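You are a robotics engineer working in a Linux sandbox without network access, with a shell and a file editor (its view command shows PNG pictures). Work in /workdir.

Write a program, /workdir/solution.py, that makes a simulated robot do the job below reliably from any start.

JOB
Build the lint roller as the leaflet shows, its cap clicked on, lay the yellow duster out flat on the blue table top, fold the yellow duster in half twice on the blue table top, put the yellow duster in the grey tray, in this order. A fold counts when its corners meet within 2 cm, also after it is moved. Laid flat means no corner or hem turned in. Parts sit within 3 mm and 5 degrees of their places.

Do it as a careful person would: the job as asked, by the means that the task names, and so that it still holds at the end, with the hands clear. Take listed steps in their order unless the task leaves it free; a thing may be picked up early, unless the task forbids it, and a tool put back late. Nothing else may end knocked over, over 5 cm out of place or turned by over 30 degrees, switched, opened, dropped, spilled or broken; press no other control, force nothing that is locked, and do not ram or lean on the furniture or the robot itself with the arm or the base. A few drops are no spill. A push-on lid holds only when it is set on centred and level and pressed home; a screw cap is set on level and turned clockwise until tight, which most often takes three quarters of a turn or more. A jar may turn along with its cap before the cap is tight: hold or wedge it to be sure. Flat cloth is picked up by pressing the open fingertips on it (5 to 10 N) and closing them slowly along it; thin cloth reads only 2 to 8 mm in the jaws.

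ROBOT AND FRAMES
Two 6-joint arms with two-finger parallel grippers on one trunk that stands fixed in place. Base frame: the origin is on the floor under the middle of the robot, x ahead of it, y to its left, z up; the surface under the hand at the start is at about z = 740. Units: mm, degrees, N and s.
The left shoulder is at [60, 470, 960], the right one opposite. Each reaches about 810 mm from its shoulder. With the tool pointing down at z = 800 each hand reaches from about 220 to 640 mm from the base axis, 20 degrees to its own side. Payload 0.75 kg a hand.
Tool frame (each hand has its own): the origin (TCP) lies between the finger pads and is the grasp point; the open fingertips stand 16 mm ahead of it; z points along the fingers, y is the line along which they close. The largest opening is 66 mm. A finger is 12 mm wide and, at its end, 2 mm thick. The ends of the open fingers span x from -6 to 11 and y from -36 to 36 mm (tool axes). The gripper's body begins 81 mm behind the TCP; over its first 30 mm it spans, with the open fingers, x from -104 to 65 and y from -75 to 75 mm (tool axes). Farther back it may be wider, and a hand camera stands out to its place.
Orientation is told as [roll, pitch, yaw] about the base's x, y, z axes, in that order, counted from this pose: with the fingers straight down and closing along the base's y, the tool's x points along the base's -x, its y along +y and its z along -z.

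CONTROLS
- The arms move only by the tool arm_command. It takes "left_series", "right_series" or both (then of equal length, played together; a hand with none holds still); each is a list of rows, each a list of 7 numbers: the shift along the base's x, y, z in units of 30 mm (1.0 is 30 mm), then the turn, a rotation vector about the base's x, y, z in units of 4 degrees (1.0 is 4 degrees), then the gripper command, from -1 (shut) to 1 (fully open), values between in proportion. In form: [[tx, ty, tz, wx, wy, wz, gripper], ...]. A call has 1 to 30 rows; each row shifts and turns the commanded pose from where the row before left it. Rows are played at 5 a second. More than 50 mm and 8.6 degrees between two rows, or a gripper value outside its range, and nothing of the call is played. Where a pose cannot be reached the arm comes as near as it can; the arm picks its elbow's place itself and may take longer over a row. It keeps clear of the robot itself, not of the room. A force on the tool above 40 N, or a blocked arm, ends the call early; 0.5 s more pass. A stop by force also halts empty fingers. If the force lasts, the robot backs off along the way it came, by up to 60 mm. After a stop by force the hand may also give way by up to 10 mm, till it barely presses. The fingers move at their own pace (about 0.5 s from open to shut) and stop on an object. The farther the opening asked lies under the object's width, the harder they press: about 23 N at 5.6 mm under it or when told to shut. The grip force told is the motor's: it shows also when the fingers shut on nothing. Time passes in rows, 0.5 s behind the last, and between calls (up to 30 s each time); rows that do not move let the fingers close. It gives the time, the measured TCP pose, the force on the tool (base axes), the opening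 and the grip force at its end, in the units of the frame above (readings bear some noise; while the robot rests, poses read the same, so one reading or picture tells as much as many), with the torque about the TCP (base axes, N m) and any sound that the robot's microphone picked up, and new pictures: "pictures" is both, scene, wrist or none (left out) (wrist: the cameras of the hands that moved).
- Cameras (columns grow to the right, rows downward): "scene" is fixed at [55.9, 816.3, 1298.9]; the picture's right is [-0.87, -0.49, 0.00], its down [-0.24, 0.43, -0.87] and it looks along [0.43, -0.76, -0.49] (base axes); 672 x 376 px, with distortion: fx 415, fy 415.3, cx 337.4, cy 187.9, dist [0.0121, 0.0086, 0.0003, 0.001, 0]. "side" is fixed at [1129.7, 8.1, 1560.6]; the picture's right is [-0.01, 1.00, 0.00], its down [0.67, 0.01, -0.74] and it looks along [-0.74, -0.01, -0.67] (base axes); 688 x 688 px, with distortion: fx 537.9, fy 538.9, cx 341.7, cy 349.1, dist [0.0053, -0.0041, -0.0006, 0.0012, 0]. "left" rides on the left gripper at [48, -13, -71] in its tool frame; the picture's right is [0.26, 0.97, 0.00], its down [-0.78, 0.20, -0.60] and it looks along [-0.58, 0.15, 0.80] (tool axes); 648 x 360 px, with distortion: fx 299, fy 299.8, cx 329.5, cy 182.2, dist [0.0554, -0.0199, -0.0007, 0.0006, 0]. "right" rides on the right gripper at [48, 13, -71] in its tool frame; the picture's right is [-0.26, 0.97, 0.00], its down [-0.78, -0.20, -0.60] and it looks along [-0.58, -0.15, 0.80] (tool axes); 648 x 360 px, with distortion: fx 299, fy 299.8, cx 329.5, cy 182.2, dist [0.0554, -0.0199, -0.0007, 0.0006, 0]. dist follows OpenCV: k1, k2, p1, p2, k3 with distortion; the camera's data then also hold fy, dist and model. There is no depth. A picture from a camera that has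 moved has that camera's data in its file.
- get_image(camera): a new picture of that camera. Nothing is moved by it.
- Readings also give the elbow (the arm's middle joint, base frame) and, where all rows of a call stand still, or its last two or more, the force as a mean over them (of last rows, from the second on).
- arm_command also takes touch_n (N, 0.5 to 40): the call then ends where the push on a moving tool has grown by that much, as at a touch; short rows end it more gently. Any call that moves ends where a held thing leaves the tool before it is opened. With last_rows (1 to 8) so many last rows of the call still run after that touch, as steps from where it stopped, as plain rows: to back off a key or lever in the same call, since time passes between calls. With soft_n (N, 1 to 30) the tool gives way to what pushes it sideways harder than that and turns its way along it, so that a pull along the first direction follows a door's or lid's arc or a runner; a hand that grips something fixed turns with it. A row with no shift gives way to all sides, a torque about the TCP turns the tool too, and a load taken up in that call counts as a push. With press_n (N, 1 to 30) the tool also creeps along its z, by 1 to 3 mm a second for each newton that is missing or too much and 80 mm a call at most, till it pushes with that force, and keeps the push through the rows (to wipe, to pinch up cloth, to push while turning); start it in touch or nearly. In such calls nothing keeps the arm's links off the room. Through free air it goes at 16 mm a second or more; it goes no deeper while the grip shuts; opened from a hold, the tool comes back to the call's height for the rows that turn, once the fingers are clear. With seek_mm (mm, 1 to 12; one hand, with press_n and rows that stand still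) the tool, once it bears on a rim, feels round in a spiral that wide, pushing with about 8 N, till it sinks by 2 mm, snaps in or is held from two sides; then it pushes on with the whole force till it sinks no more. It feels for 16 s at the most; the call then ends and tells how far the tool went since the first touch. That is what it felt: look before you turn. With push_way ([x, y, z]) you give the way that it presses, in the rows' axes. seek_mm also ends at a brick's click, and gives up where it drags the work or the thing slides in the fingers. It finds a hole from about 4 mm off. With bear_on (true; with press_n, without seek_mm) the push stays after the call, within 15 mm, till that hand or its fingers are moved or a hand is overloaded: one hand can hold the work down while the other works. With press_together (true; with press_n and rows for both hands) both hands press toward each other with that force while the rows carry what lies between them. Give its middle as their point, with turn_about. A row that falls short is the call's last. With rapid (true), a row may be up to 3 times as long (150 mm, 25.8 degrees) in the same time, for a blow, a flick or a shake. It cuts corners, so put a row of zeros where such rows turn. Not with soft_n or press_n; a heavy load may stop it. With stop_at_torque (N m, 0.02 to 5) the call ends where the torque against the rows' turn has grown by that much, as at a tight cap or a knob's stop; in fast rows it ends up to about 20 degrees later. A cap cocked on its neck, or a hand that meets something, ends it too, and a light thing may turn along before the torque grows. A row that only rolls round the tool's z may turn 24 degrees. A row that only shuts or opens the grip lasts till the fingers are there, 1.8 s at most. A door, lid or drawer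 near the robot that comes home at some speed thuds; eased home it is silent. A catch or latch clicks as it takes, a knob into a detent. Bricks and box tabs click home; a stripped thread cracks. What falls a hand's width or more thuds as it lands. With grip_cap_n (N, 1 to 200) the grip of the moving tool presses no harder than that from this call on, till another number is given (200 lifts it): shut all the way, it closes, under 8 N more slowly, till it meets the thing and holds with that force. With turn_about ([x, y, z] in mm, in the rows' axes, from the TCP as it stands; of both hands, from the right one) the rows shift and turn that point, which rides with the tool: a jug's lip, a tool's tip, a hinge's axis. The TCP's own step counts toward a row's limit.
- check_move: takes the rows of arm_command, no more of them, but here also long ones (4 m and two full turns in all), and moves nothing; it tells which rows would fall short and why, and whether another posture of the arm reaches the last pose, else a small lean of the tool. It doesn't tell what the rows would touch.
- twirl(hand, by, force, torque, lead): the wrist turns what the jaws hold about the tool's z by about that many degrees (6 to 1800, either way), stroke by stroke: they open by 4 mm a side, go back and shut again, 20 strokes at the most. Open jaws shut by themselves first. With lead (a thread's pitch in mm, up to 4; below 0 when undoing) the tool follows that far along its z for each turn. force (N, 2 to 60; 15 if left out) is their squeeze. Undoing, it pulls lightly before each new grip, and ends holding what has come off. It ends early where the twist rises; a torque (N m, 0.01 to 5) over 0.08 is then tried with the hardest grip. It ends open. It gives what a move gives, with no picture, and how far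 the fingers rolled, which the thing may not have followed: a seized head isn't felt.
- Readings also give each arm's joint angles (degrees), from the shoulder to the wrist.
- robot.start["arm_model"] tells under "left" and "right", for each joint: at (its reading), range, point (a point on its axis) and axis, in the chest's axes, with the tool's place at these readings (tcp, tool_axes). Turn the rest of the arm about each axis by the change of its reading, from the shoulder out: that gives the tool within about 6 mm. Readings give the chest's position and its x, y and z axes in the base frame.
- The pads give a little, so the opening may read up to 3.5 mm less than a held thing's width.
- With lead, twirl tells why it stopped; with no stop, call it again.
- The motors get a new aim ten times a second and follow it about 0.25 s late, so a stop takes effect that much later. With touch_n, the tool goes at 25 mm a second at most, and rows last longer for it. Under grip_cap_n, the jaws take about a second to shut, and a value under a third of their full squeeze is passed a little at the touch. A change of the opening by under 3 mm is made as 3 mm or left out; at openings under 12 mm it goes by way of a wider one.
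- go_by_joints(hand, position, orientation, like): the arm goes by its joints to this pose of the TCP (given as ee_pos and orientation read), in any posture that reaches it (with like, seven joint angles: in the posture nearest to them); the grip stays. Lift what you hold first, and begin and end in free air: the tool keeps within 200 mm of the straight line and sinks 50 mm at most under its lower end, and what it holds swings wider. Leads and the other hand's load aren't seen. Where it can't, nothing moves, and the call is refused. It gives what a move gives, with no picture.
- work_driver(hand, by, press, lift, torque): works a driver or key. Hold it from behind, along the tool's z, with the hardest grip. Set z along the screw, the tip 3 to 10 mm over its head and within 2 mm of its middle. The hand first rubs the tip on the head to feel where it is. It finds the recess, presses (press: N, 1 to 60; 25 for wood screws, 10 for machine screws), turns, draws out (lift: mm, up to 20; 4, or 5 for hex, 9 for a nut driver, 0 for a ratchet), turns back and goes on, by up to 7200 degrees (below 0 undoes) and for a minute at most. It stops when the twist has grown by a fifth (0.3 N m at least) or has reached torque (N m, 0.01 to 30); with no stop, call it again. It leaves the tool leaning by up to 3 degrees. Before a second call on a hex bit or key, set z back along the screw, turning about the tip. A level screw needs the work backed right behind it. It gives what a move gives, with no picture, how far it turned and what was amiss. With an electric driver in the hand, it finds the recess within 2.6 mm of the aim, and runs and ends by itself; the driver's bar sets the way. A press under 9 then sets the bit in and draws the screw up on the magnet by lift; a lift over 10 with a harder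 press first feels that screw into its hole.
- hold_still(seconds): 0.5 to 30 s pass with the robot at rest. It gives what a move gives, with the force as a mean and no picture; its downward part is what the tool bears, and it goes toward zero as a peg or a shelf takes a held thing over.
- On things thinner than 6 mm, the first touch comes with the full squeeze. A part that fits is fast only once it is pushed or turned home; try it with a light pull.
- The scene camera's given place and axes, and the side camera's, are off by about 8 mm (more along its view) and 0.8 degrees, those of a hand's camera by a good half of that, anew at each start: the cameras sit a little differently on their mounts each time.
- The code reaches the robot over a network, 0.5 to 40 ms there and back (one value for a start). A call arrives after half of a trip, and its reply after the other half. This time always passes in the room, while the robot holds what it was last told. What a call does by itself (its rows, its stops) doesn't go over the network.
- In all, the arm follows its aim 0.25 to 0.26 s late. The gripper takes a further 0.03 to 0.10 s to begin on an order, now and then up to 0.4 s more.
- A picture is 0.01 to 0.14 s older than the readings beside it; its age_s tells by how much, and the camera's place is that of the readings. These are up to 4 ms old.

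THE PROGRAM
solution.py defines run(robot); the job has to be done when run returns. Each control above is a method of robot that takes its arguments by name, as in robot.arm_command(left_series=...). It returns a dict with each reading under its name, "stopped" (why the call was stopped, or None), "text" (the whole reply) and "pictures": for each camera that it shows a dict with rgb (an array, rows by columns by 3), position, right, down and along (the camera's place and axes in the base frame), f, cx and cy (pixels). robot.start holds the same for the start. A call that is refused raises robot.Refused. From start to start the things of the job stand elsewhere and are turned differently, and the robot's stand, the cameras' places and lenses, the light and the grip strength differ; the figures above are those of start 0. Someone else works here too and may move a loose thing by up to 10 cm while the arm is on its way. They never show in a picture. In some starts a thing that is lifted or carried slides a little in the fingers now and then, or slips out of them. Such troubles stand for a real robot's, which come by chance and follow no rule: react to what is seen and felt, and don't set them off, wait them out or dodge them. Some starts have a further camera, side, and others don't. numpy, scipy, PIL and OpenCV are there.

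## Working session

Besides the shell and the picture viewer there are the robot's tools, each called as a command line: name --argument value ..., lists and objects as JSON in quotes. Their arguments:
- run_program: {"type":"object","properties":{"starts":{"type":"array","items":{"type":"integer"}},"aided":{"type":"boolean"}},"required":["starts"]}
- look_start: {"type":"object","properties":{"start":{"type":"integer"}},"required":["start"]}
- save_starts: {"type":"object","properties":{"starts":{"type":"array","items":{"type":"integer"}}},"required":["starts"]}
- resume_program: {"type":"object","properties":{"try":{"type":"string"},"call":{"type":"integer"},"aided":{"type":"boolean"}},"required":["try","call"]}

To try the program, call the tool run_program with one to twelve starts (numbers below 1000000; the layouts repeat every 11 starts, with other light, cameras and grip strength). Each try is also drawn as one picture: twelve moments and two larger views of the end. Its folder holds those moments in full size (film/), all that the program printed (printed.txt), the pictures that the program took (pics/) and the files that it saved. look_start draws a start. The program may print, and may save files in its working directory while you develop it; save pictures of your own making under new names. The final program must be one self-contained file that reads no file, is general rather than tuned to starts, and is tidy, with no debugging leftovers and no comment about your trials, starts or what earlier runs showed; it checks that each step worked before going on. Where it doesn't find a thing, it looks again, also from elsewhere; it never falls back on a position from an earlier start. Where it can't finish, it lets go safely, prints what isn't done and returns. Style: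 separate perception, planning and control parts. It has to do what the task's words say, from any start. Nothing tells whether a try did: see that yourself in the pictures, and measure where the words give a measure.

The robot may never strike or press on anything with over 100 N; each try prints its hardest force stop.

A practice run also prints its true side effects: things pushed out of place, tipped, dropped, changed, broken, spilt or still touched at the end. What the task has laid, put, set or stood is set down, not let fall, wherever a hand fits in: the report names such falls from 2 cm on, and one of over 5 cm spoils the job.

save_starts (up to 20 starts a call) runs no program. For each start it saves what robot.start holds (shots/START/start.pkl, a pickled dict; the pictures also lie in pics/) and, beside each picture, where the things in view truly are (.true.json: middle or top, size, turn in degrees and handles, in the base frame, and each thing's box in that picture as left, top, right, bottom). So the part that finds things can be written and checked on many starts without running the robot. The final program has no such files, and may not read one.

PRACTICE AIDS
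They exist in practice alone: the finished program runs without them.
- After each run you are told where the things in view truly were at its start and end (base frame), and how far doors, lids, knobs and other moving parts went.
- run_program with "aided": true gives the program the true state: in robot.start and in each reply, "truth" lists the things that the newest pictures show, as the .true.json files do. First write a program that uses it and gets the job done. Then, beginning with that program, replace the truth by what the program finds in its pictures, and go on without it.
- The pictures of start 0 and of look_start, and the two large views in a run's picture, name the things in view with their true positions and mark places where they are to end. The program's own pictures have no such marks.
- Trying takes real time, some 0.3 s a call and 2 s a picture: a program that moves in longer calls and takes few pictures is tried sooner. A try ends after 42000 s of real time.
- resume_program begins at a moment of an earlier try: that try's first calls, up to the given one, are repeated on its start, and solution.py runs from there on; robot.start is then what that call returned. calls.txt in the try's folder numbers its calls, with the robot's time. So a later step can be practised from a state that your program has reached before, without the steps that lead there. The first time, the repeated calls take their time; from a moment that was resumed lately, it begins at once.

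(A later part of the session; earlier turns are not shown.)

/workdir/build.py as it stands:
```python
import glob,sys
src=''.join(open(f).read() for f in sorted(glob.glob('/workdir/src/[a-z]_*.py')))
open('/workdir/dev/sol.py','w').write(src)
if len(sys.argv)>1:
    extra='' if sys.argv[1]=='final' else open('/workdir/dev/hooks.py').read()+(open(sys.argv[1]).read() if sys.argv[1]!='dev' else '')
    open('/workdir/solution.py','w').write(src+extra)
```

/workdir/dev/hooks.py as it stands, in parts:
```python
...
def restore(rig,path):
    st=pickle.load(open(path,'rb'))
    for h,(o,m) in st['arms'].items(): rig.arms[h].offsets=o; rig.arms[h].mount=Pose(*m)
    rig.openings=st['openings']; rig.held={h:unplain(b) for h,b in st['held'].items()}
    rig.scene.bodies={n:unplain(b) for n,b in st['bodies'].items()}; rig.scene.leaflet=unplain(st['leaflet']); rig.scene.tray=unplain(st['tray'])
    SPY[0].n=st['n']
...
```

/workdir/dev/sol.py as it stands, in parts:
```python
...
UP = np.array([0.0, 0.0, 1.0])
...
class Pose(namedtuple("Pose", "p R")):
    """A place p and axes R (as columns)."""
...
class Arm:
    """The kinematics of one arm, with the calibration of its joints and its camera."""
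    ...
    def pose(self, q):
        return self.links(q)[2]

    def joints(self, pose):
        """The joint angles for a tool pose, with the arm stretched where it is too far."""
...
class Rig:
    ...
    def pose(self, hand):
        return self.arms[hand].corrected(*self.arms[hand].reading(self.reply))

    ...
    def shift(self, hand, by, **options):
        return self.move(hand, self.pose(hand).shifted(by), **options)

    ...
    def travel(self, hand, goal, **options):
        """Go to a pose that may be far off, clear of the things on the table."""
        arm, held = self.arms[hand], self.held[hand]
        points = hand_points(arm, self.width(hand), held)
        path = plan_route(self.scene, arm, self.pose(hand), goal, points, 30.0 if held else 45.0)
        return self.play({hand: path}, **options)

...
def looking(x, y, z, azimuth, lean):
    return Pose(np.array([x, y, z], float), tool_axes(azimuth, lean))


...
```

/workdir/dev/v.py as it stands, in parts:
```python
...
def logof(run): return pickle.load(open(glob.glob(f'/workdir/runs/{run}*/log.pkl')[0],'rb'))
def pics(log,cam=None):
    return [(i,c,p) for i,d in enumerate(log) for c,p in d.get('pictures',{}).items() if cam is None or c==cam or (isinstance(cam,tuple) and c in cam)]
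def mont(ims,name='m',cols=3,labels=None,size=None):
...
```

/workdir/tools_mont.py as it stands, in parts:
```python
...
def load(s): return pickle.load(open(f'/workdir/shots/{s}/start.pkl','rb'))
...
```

```bash
cd /workdir && cat runs/010_start0/out.txt | cut -c1-420
```

```text
[32] t=49 rt=1 grasp ring 23 -152 [  48.1   35.2  108.6   40.5   52.4 -133.6]
[34] t=57 rt=6 sight ring [0.9, 0.86] [ 1.7 -0.7  0.9]
[39] t=61 rt=9 at grasp [ 0.   0.1 -0.4]
[41] t=64 rt=12 width 31.8 23.0
[42] t=65 rt=14 placing 32 10
[44] t=73 rt=22 held 0.93 [-2.  -1.5 -1.5 -1.1  1.7 -0. ] tilt [ 0.6 -3.7]
[44] t=73 rt=22 stand 0.96 138 [-0.5 -0.   0.4] tilt [-0. -0.]
[46] t=75 rt=25 held 0.88 [ 0.2  0.1  0.2  0.9 -0.9 -0. ] tilt [0.5 1.5]
[46] t=75 rt=25 stand 0.97 30 [ 0.  -0.2 -0. ] tilt [-0.1 -0. ]
[47] t=76 rt=26 235 [  2.3  -1.2 240.8]
[48] t=77 rt=27 230 [  1.1   0.5 230.6]
[49] t=78 rt=27 225 [  0.8   1.1 224.4]
[50] t=78 rt=28 220 [  0.6   1.2 219.8]
[51] t=79 rt=29 align [  0.3   0.1 216.4]
[52] t=80 rt=30 enter [ -0.1  -0.9 213.3] [ 0.  -0.2  2.1]
[53] t=80 rt=30 enter [  1.3  -2.2 212.5] [ 2.1 -0.4  5.1]
[54] t=81 rt=31 enter [  3.1  -0.7 212.6] [ 3.4 -2.8 10.2]
[55] t=82 rt=32 enter [  1.5  -0.7 212.4] [ 3.3 -3.  12. ]
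[56] t=83 rt=33 enter [ -0.7  -0.5 212.1] [-1.6  1.3 10.8]
[58] t=86 rt=37 slide [ -6.1   2.4 164. ] [0.7 1.1 3.1]
[59] t=87 rt=39 slide [ -5.9   3.  128.5] [0.7 0.7 2.7]
[60] t=89 rt=41 slide [ -7.    2.4 100.8] [0.7 1.2 3.9]
[64] t=94 rt=46 checkpoint ring
{'ring': ([448.0, 260.0, 756.0], 90), 'stand': ([490.0, 225.0, 850.0], 0)}
[64] t=94 rt=47 grasp drum 28 8 [ 60.9  30.6 110.7 -52.3  38.7 110.9]
[66] t=97 rt=50 sight drum [0.96, 0.97, 0.15, 0.18] [-0.3 -0.8  1. ]
[71] t=101 rt=53 at grasp [-0.7  0.8  0.2]
[73] t=104 rt=55 width 35.5 21.8
[74] t=105 rt=56 placing 36 -30
[76] t=108 rt=60 held 0.91 [ 1.1  0.3  0.1  0.1 -0.3 -0. ] tilt [1.2 1.5]
[76] t=108 rt=60 stand 0.0 10 [0. 0. 0.] tilt [-0.1 -0. ]
[78] t=111 rt=63 held 0.91 [-0.   0.  -0.   0.   0.1 -0. ] tilt [-0.1 -0. ]
[78] t=111 rt=63 stand 0.0 4 [0. 0. 0.] tilt [-0.1 -0. ]
[79] t=112 rt=64 235 [ -1.1  -0.4 237.3]
[80] t=112 rt=64 230 [  2.9  -2.5 234.7]
[81] t=113 rt=65 225 [ -0.5  -1.4 225.5]
[82] t=114 rt=65 220 [ -0.4  -1.5 220.4]
[83] t=115 rt=66 align [  0.5   0.4 217.1]
[84] t=115 rt=67 enter [ -0.1   0.9 214.2] [ 0.1 -1.8  3.6]
[85] t=116 rt=68 enter [ -0.1   0.9 209.5] [0.1 0.4 2.1]
[86] t=117 rt=68 enter [  0.4   1.3 205.5] [1.1 0.8 2.3]
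[88] t=119 rt=71 slide [ -0.2   1.8 170. ] [ 0.8 -0.3  2.6]
[89] t=121 rt=73 slide [  0.1   1.4 136.2] [ 0.5 -1.1  2.4]
[90] t=122 rt=74 slide [  0.7   0.9 112.7] [-0.4 -2.   2.9]
[94] t=126 rt=79 checkpoint drum
{'drum': ([490.0, 225.0, 885.0], 0), 'stand': ([490.0, 225.0, 850.0], 0)}
[94] t=126 rt=79 grasp roll 26 -99 [  15.8   19.2  132.8   57.1   38.8 -131.9]
[96] t=131 rt=83 sight roll [0.94, 0.94] [ 1.7 -0.7  0.8]
[101] t=136 rt=86 at grasp [-1.4  1.2 -0.3]
[103] t=139 rt=89 width 44.8 10.6
[104] t=140 rt=90 placing 35 -30
[106] t=144 rt=95 held 0.78 [ 0.4 -2.2 -0.2 -0.4  0.  -0. ] tilt [ 0.4 -2.4]
[106] t=144 rt=95 stand 0.0 1 [0. 0. 0.] tilt [-0.1 -0. ]
[108] t=147 rt=98 held 0.9 [-0.1 -0.5  0.2  0.7 -0.2  0. ] tilt [-0.   0.1]
[108] t=147 rt=98 stand 0.0 0 [0. 0. 0.] tilt [-0.1 -0. ]
[109] t=147 rt=99 235 [  3.1  -1.1 241.1]
[110] t=148 rt=100 230 [  0.6   0.7 231.7]
[111] t=149 rt=100 225 [ -0.1   1.1 225.8]
[112] t=150 rt=101 220 [  1.    1.1 221.1]
[113] t=150 rt=102 215 [  1.3   0.7 215.3]
[114] t=151 rt=103 210 [  0.    0.2 210.3]
[115] t=152 rt=103 205 [ -0.8  -0.3 205.7]
[116] t=152 rt=104 align [ -1.   -0.2 205.4]
[117] t=153 rt=105 align [ -0.8  -0.8 204.3]
[118] t=154 rt=105 align [ -1.   -1.2 202. ]
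[119] t=155 rt=106 align [  0.9   0.2 202.2]
[120] t=155 rt=107 align [ -1.6   0.4 201.2]
[121] t=156 rt=108 align [  1.1  -0.8 202.4]
[122] t=157 rt=108 enter [  1.2  -0.5 202. ] [1.7 0.2 2. ]
[123] t=158 rt=109 enter [  0.3   0.3 198.3] [-0.1 -1.2  2. ]
[124] t=158 rt=110 enter [  0.3   0.7 195.7] [-0.2 -0.7  2.3]
[125] t=159 rt=110 enter [  1.    0.8 191.5] [0.8 1.6 2. ]
[127] t=162 rt=114 slide [  5.9  -4.5 171.7] [-0.4 -0.8 12.5]
[128] t=164 rt=117 slide [  6.   -1.2 131.3] [ 0.8 -0.2  5.4]
[129] t=165 rt=119 slide [ 7.2 -0.2 97.3] [ 0.7 -1.2  6.6]
[133] t=170 rt=125 checkpoint roll
{'roll': ([490.0, 225.0, 891.0], 0), 'stand': ([490.0, 225.0, 849.0], 0)}
[133] t=170 rt=125 grasp cap 22 -117 [   2.9   20.3  143.3   47.2   41.2 -156.9]
[135] t=175 rt=129 sight cap [0.84, 0.83] [1.9 1.1 0.8]
[140] t=180 rt=132 at grasp [-0.2  0.  -0.9]
[142] t=183 rt=135 width 21.1 22.8
[143] t=184 rt=136 placing 39 -30
[145] t=189 rt=141 held 0.66 [-0.7 -1.8 -1.2  0.7 -0.1 -0. ] tilt [ 2.5 -1.8]
[145] t=189 rt=141 stand 0.88 89 [0.3 0.6 0. ] tilt [-0.   0.1]
[147] t=191 rt=144 held 0.65 [-0.1 -0.1 -0.1  0.1  0.2 -0. ] tilt [-0.5  0.7]
[147] t=191 rt=144 stand 0.87 21 [-0.3 -0.1  0. ] tilt [-0.   0.1]
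[148] t=192 rt=145 235 [  3.   -3.1 241. ]
[149] t=193 rt=146 230 [ -0.2  -0.4 231.3]
[150] t=193 rt=146 225 [ -1.7  -2.6 225.2]
[151] t=194 rt=147 220 [ -1.6   0.7 220.7]
[152] t=195 rt=148 align [  0.1  -0.1 217. ]
[153] t=196 rt=149 enter [  0.4  -0.4 212.3] [ 1.3 -0.5  2. ]
[154] t=196 rt=150 enter [  0.1   0.8 208.7] [ 0.4 -0.9  1.5]
[155] t=197 rt=151 enter [  0.8   0.8 205.2] [ 0.8 -0.8  3.3]
[157] t=199 rt=154 slide [  2.    0.1 202.6] [0.6 0.3 6. ]
[158] t=200 rt=156 slide [  3.7  -1.2 202.8] [0.  0.5 8.2]
[159] t=202 rt=160 press [ 11.5  -6.  200.1] [-6.8  4.  23.9] time_s: 202.0
left_ee_pos: [494.4, 219.3, 965.0]
left_orientation: [-0.5, -39.4, -28.3]
left_force: [-13.0, 6.2, 31.0]
left_mean force: [-6.81, 4.04, 23.91]
left_ft_torque: [0.13, 0.38, -0.02]
left_grip_width: 21.1
left_finger_force: 23.6
left_joint angles: [30.3, 8.6, 0.0, 106.8, -1.9, 25.3, 3.2]
left_elbow: [149.1, 417.9, 1247.9]
right_ee_pos: [300.2, -440.9, 1094.1]
right_orientation: [0.9, -1.5, -0.6]
right_force: [0.5, 1.4, -0.5]
right_mean force: [0.24, 0.08, 0.13]
right_ft_torque: [0.01, 0.0, 0.0]
right_grip_width: 65.9
right_finger_force: 0.0
right_joint angles: [6.3, -22.8, 0.0, 106.3, 0.7, 94.9, 7.0]
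right_elbow: [-1.1, -476.9, 1260.0]
left joints allow a turn about the tool's z of: [180.0, -170.0]
chest position: [-1.0, -0.0, 959.9]
chest axes: [[1.0, 0.0, 0.0009], [0.0, 1.0, 0.0], [-0.0009, 0.0, 1.0]]
heard: snap
[163] t=206 rt=167 checkpoint cap
{'cap': ([490.0, 225.0, 951.0], 0), 'stand': ([490.0, 225.0, 849.0], 0)}
[163] t=206 rt=168 grasp cover 28 -66 [  -4.1   23.6  119.6   53.8   38.3 -114.3]
[165] t=210 rt=171 sight cover [0.99, 0.99, 0.11, 0.05] [ 1.3 -0.2  0.2]
[172] t=216 rt=174 at grasp [ 1.5  0.1 -0.3]
[174] t=219 rt=177 width 53.6 13.6
[175] t=220 rt=178 placing 36 -30
[177] t=223 rt=181 held 1.0 [-0.3  1.2  0.1 -0.  -0.4 -0. ] tilt [ 0.1 -2.3]
[177] t=223 rt=181 stand 0.0 0 [0. 0. 0.] tilt [-0.   0.1]
[179] t=226 rt=184 held 1.0 [ 0.   0.   0.2 -0.  -0.  -0. ] tilt [-0.9  0.3]
[179] t=226 rt=184 stand 0.0 0 [0. 0. 0.] tilt [-0.   0.1]
[180] t=227 rt=185 241 [  2.6  -0.8 246.1]
[181] t=227 rt=185 236 [  2.6   3.  236.7]
[182] t=228 rt=186 231 [  1.3   2.  231.2]
[183] t=229 rt=187 226 [ -1.1  -0.4 224.8]
[184] t=230 rt=188 221 [ -1.7  -2.4 223. ]
[185] t=230 rt=189 216 [ -1.9  -1.5 215.9]
[186] t=231 rt=189 211 [  0.2   0.3 211.8]
[187] t=232 rt=190 enter [  0.    0.4 206.7] [ 0.4 -0.5  2.7]
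[188] t=233 rt=191 enter [  0.6   0.3 203.2] [ 0.8 -0.4  3. ]
[189] t=233 rt=192 enter [  0.1  -1.4 200.1] [ 1.3 -0.7  4.9]
[190] t=234 rt=193 enter [ -1.8  -0.1 194.2] [ 0.1 -0.9  1.9]
[192] t=237 rt=199 slide [ -1.6   0.5 161.2] [ 0.4 -1.9  4.4]
[193] t=238 rt=203 slide [ -1.4   0.8 125.4] [ 0.3 -1.2  2.1]
[194] t=240 rt=206 slide [ -0.9   1.2 100.9] [-0.8 -0.8  2.9]
[198] t=244 rt=212 checkpoint cover
{'cover': ([488.0, 226.0, 903.0], 0), 'stand': ([490.0, 225.0, 849.0], 0)}
```

```bash
cd /workdir/dev && python3 -c "
from v import *
L=logof('010_start0'); P=[x for x in pics(L,'left') if L[x[0]]['n'] in (44,46,57,61,76,78,87,106,108,126,130,145,147,156,160,177,179,191,198,133)]; mont([p['rgb'][::-1,::-1] for i,c,p in P],cols=4,labels=[L[i]['n'] for i,c,p in P],size=(486,270))
print([(d['n'],d['heard']) for d in L if 'heard' in d])"
```

```text
[(159, 'snap')]
```

View /workdir/view/m.png

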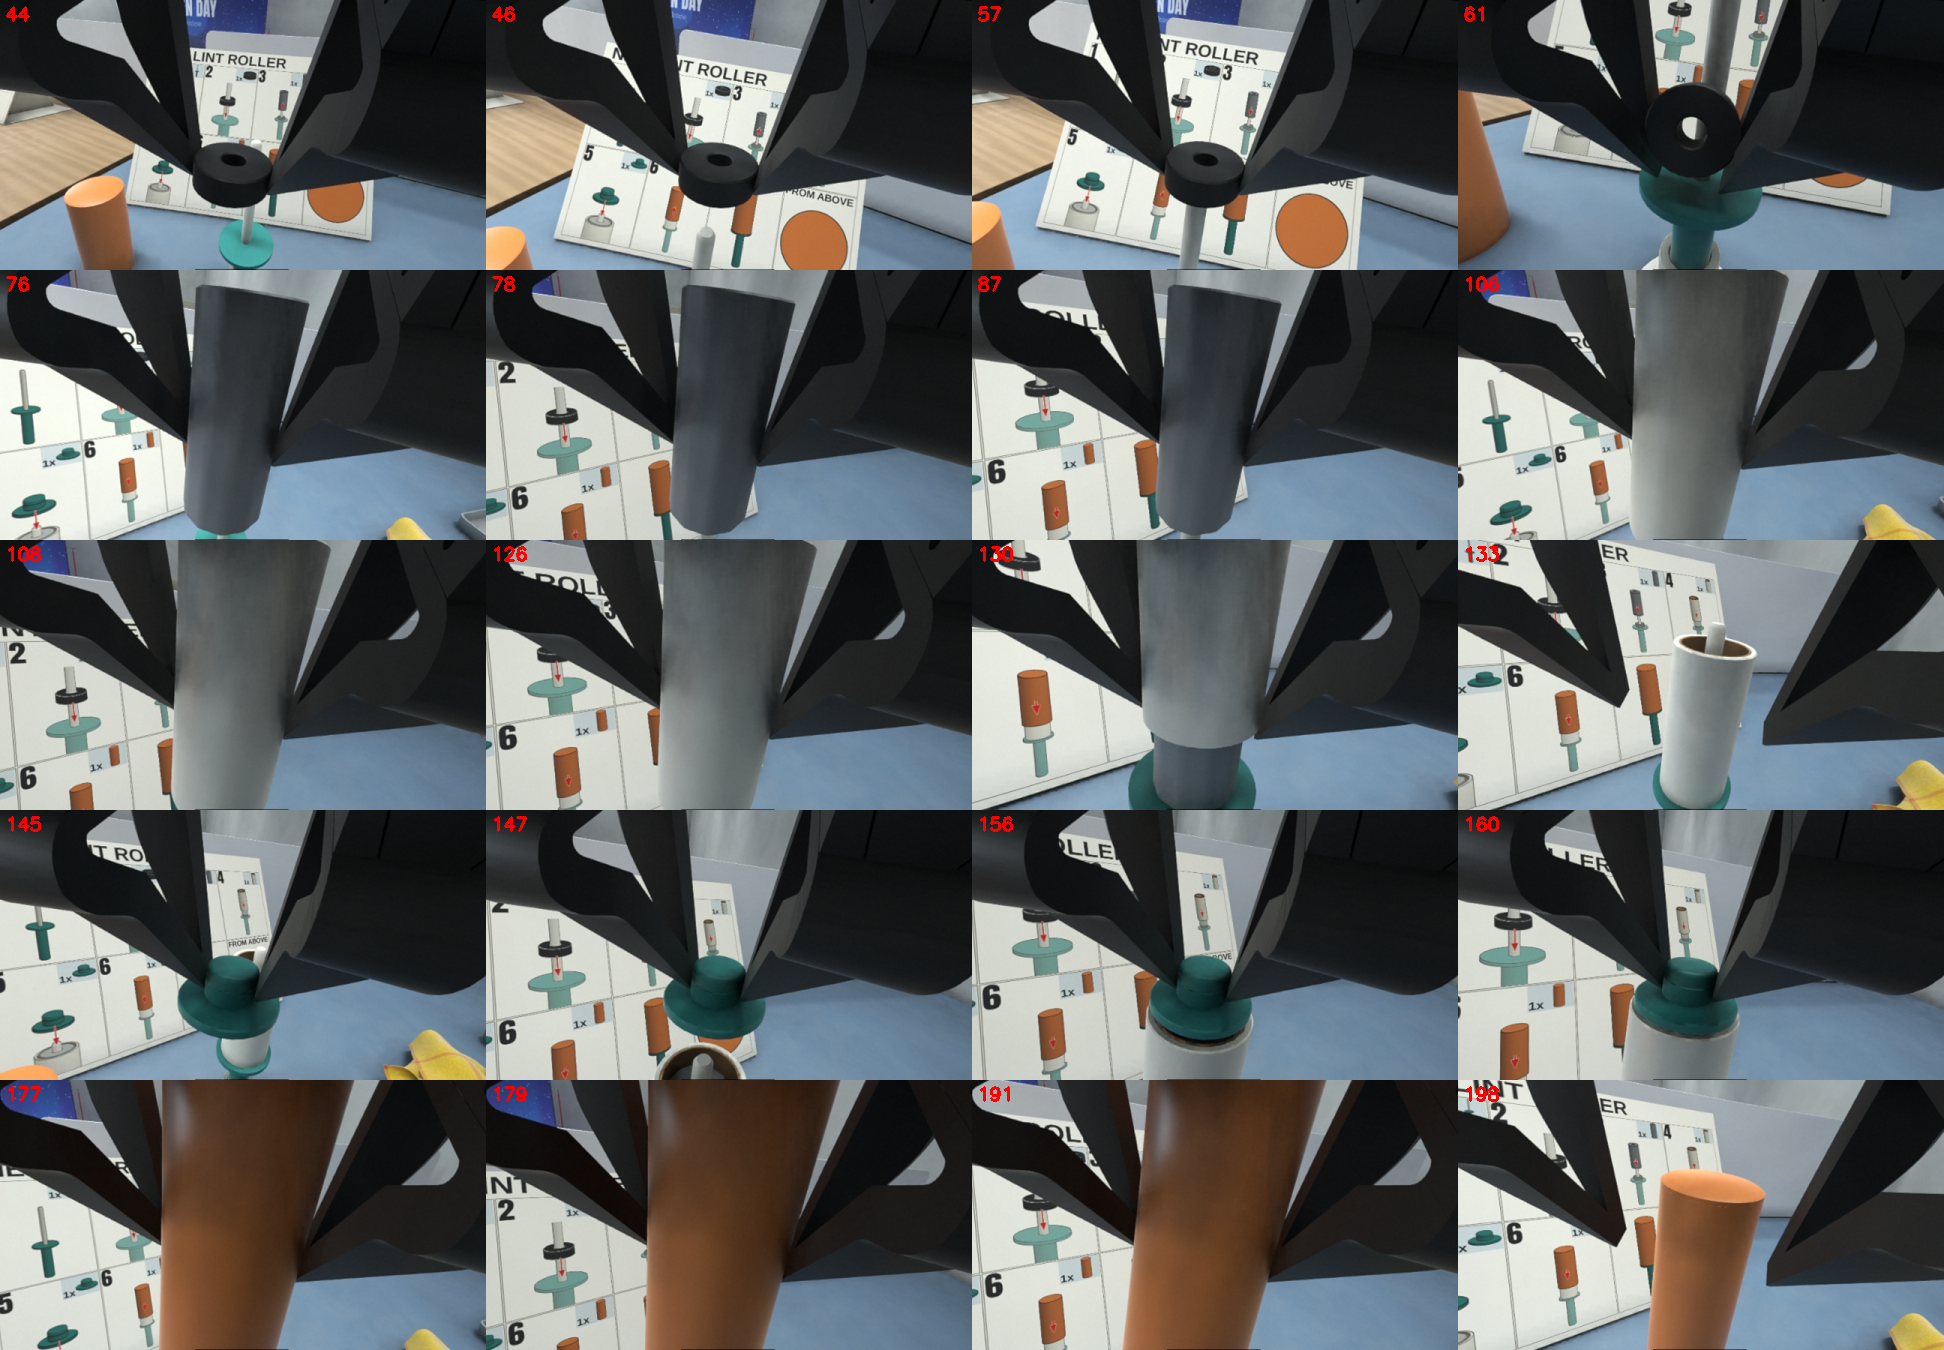

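```bash
cd /workdir && cat > dev/x_servo.py <<'E'
def main(rig,spy):
    restore(rig,'/workdir/runs/007_start0/ck_survey.pkl')
    np.set_printoptions(precision=2)
    h='left'; arm=rig.arms[h]
    goal=looking(470,240,1080,-30,38)
    rig.travel(h,goal); rig.shift(h,-20*UP,pace=5)
    data=[]
    def series(tag,step,n,**kw):
        for i in range(n):
            rig.shift(h,np.array(step,float),**kw); data.append((tag,np.array(step,float),rig.pose(h).p,arm.joints(rig.pose(h))))
    series('d1',[0,0,-1],20,rest=0)
    series('d4',[0,0,-4],8,rest=0)
    series('d4slow',[0,0,-4],8,rest=0,pace=1)
    series('x',[.6,0,0],25,rest=0)
    series('-x',[-.6,0,0],25,rest=0)
    series('z',[0,0,0],6,rest=0)
    pickle.dump(data,open('data.pkl','wb'))
E
python3 build.py dev/x_servo.py
```

```text
(no output)
```

resume_program --try "007_start0" --call 32

```text
start 0: the program ran to its end; ended at 126 s after 94 calls; force stops 0; side effects: none; picture: runs/011_start0/film.png
truly, at the start (base frame, mm): roller drum middle [359.0, 143.0, 784.0], turned 127.0 degrees; bearing ring middle [234.0, 122.0, 746.0], turned 3.0 degrees; fresh lint roll middle [332.0, 284.0, 790.0], turned -126.0 degrees; roller cover middle [460.0, 396.0, 802.0], turned -13.0 degrees; roller end cap middle [259.0, 361.0, 749.0], turned 2.0 degrees; yellow duster middle [444.0, -84.0, 762.0], its own corners [[485.0, 10.0, 771.0], [437.0, -81.0, 741.0], [375.0, -159.0, 743.0], [514.0, -82.0, 759.0]], 18% lying open; blue table top top [560.0, -45.0, 740.0], turned -90.0 degrees; tray top [390.0, -390.0, 744.0], turned -90.0 degrees; lint roller handle middle [490.0, 225.0, 849.0], turned -90.0 degrees; grey tray middle [390.0, -390.0, 755.0], turned -90.0 degrees; leaflet middle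 [701.0, 298.0, 873.0], turned -74.0 degrees
truly, at the end (base frame, mm): roller drum middle [359.0, 143.0, 784.0], turned 127.0 degrees; bearing ring middle [234.0, 122.0, 746.0], turned 3.0 degrees; fresh lint roll middle [332.0, 284.0, 790.0], turned -126.0 degrees; roller cover middle [460.0, 396.0, 802.0], turned -13.0 degrees; roller end cap middle [259.0, 361.0, 749.0], turned 2.0 degrees; yellow duster middle [444.0, -84.0, 762.0], its own corners [[485.0, 10.0, 771.0], [437.0, -81.0, 741.0], [375.0, -159.0, 743.0], [514.0, -82.0, 759.0]], 18% lying open; blue table top top [560.0, -45.0, 740.0], turned -90.0 degrees; tray top [390.0, -390.0, 744.0], turned -90.0 degrees; lint roller handle middle [490.0, 225.0, 849.0], turned -90.0 degrees; leaflet middle [701.0, 298.0, 873.0], turned -74.0 degrees; grey tray middle [390.0, -390.0, 755.0], turned -90.0 degrees
```

```bash
cd /workdir/dev && cat > t4.py <<'E'
from v import *; from sol import *
D=pickle.load(open('../runs/011_start0/data.pkl','rb'))
P=np.array([d[2] for d in D]); Q=np.array([d[3] for d in D]); C=P[0]+np.cumsum([d[1] for d in D],0)-D[0][1]
a=Arm('left'); R=a.pose(Q[0]).R; QC=np.array([a.joints(Pose(c,R)) for c in C])
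im=np.full((900,1500,3),255,np.uint8)
def plot(y,row,sc,col,lab):
    pts=np.column_stack([20+np.arange(len(y))*15.5,row-y*sc]).astype(np.int32); cv2.polylines(im,[pts],False,col,1)
    for p in pts: cv2.circle(im,tuple(int(x) for x in p),2,col,-1)
    cv2.line(im,(0,row),(1500,row),(200,200,200)); cv2.putText(im,lab,(1380,row-5),0,.5,col)
for k in range(3): plot((P-C)[:,k],80+k*100,10,(255,0,0),'xyz'[k]+' 10px/mm')
for k in range(6): plot((Q-QC)[:,k],380+k*90,40,(0,0,255),f'q{k} 40px/deg')
for i in range(1,len(D)):
    if D[i][0]!=D[i-1][0]: cv2.line(im,(int(12+i*15.5),0),(int(12+i*15.5),900),(0,150,0))
mont([im],cols=1)
E
python3 t4.py
```

```text
(no output)
```

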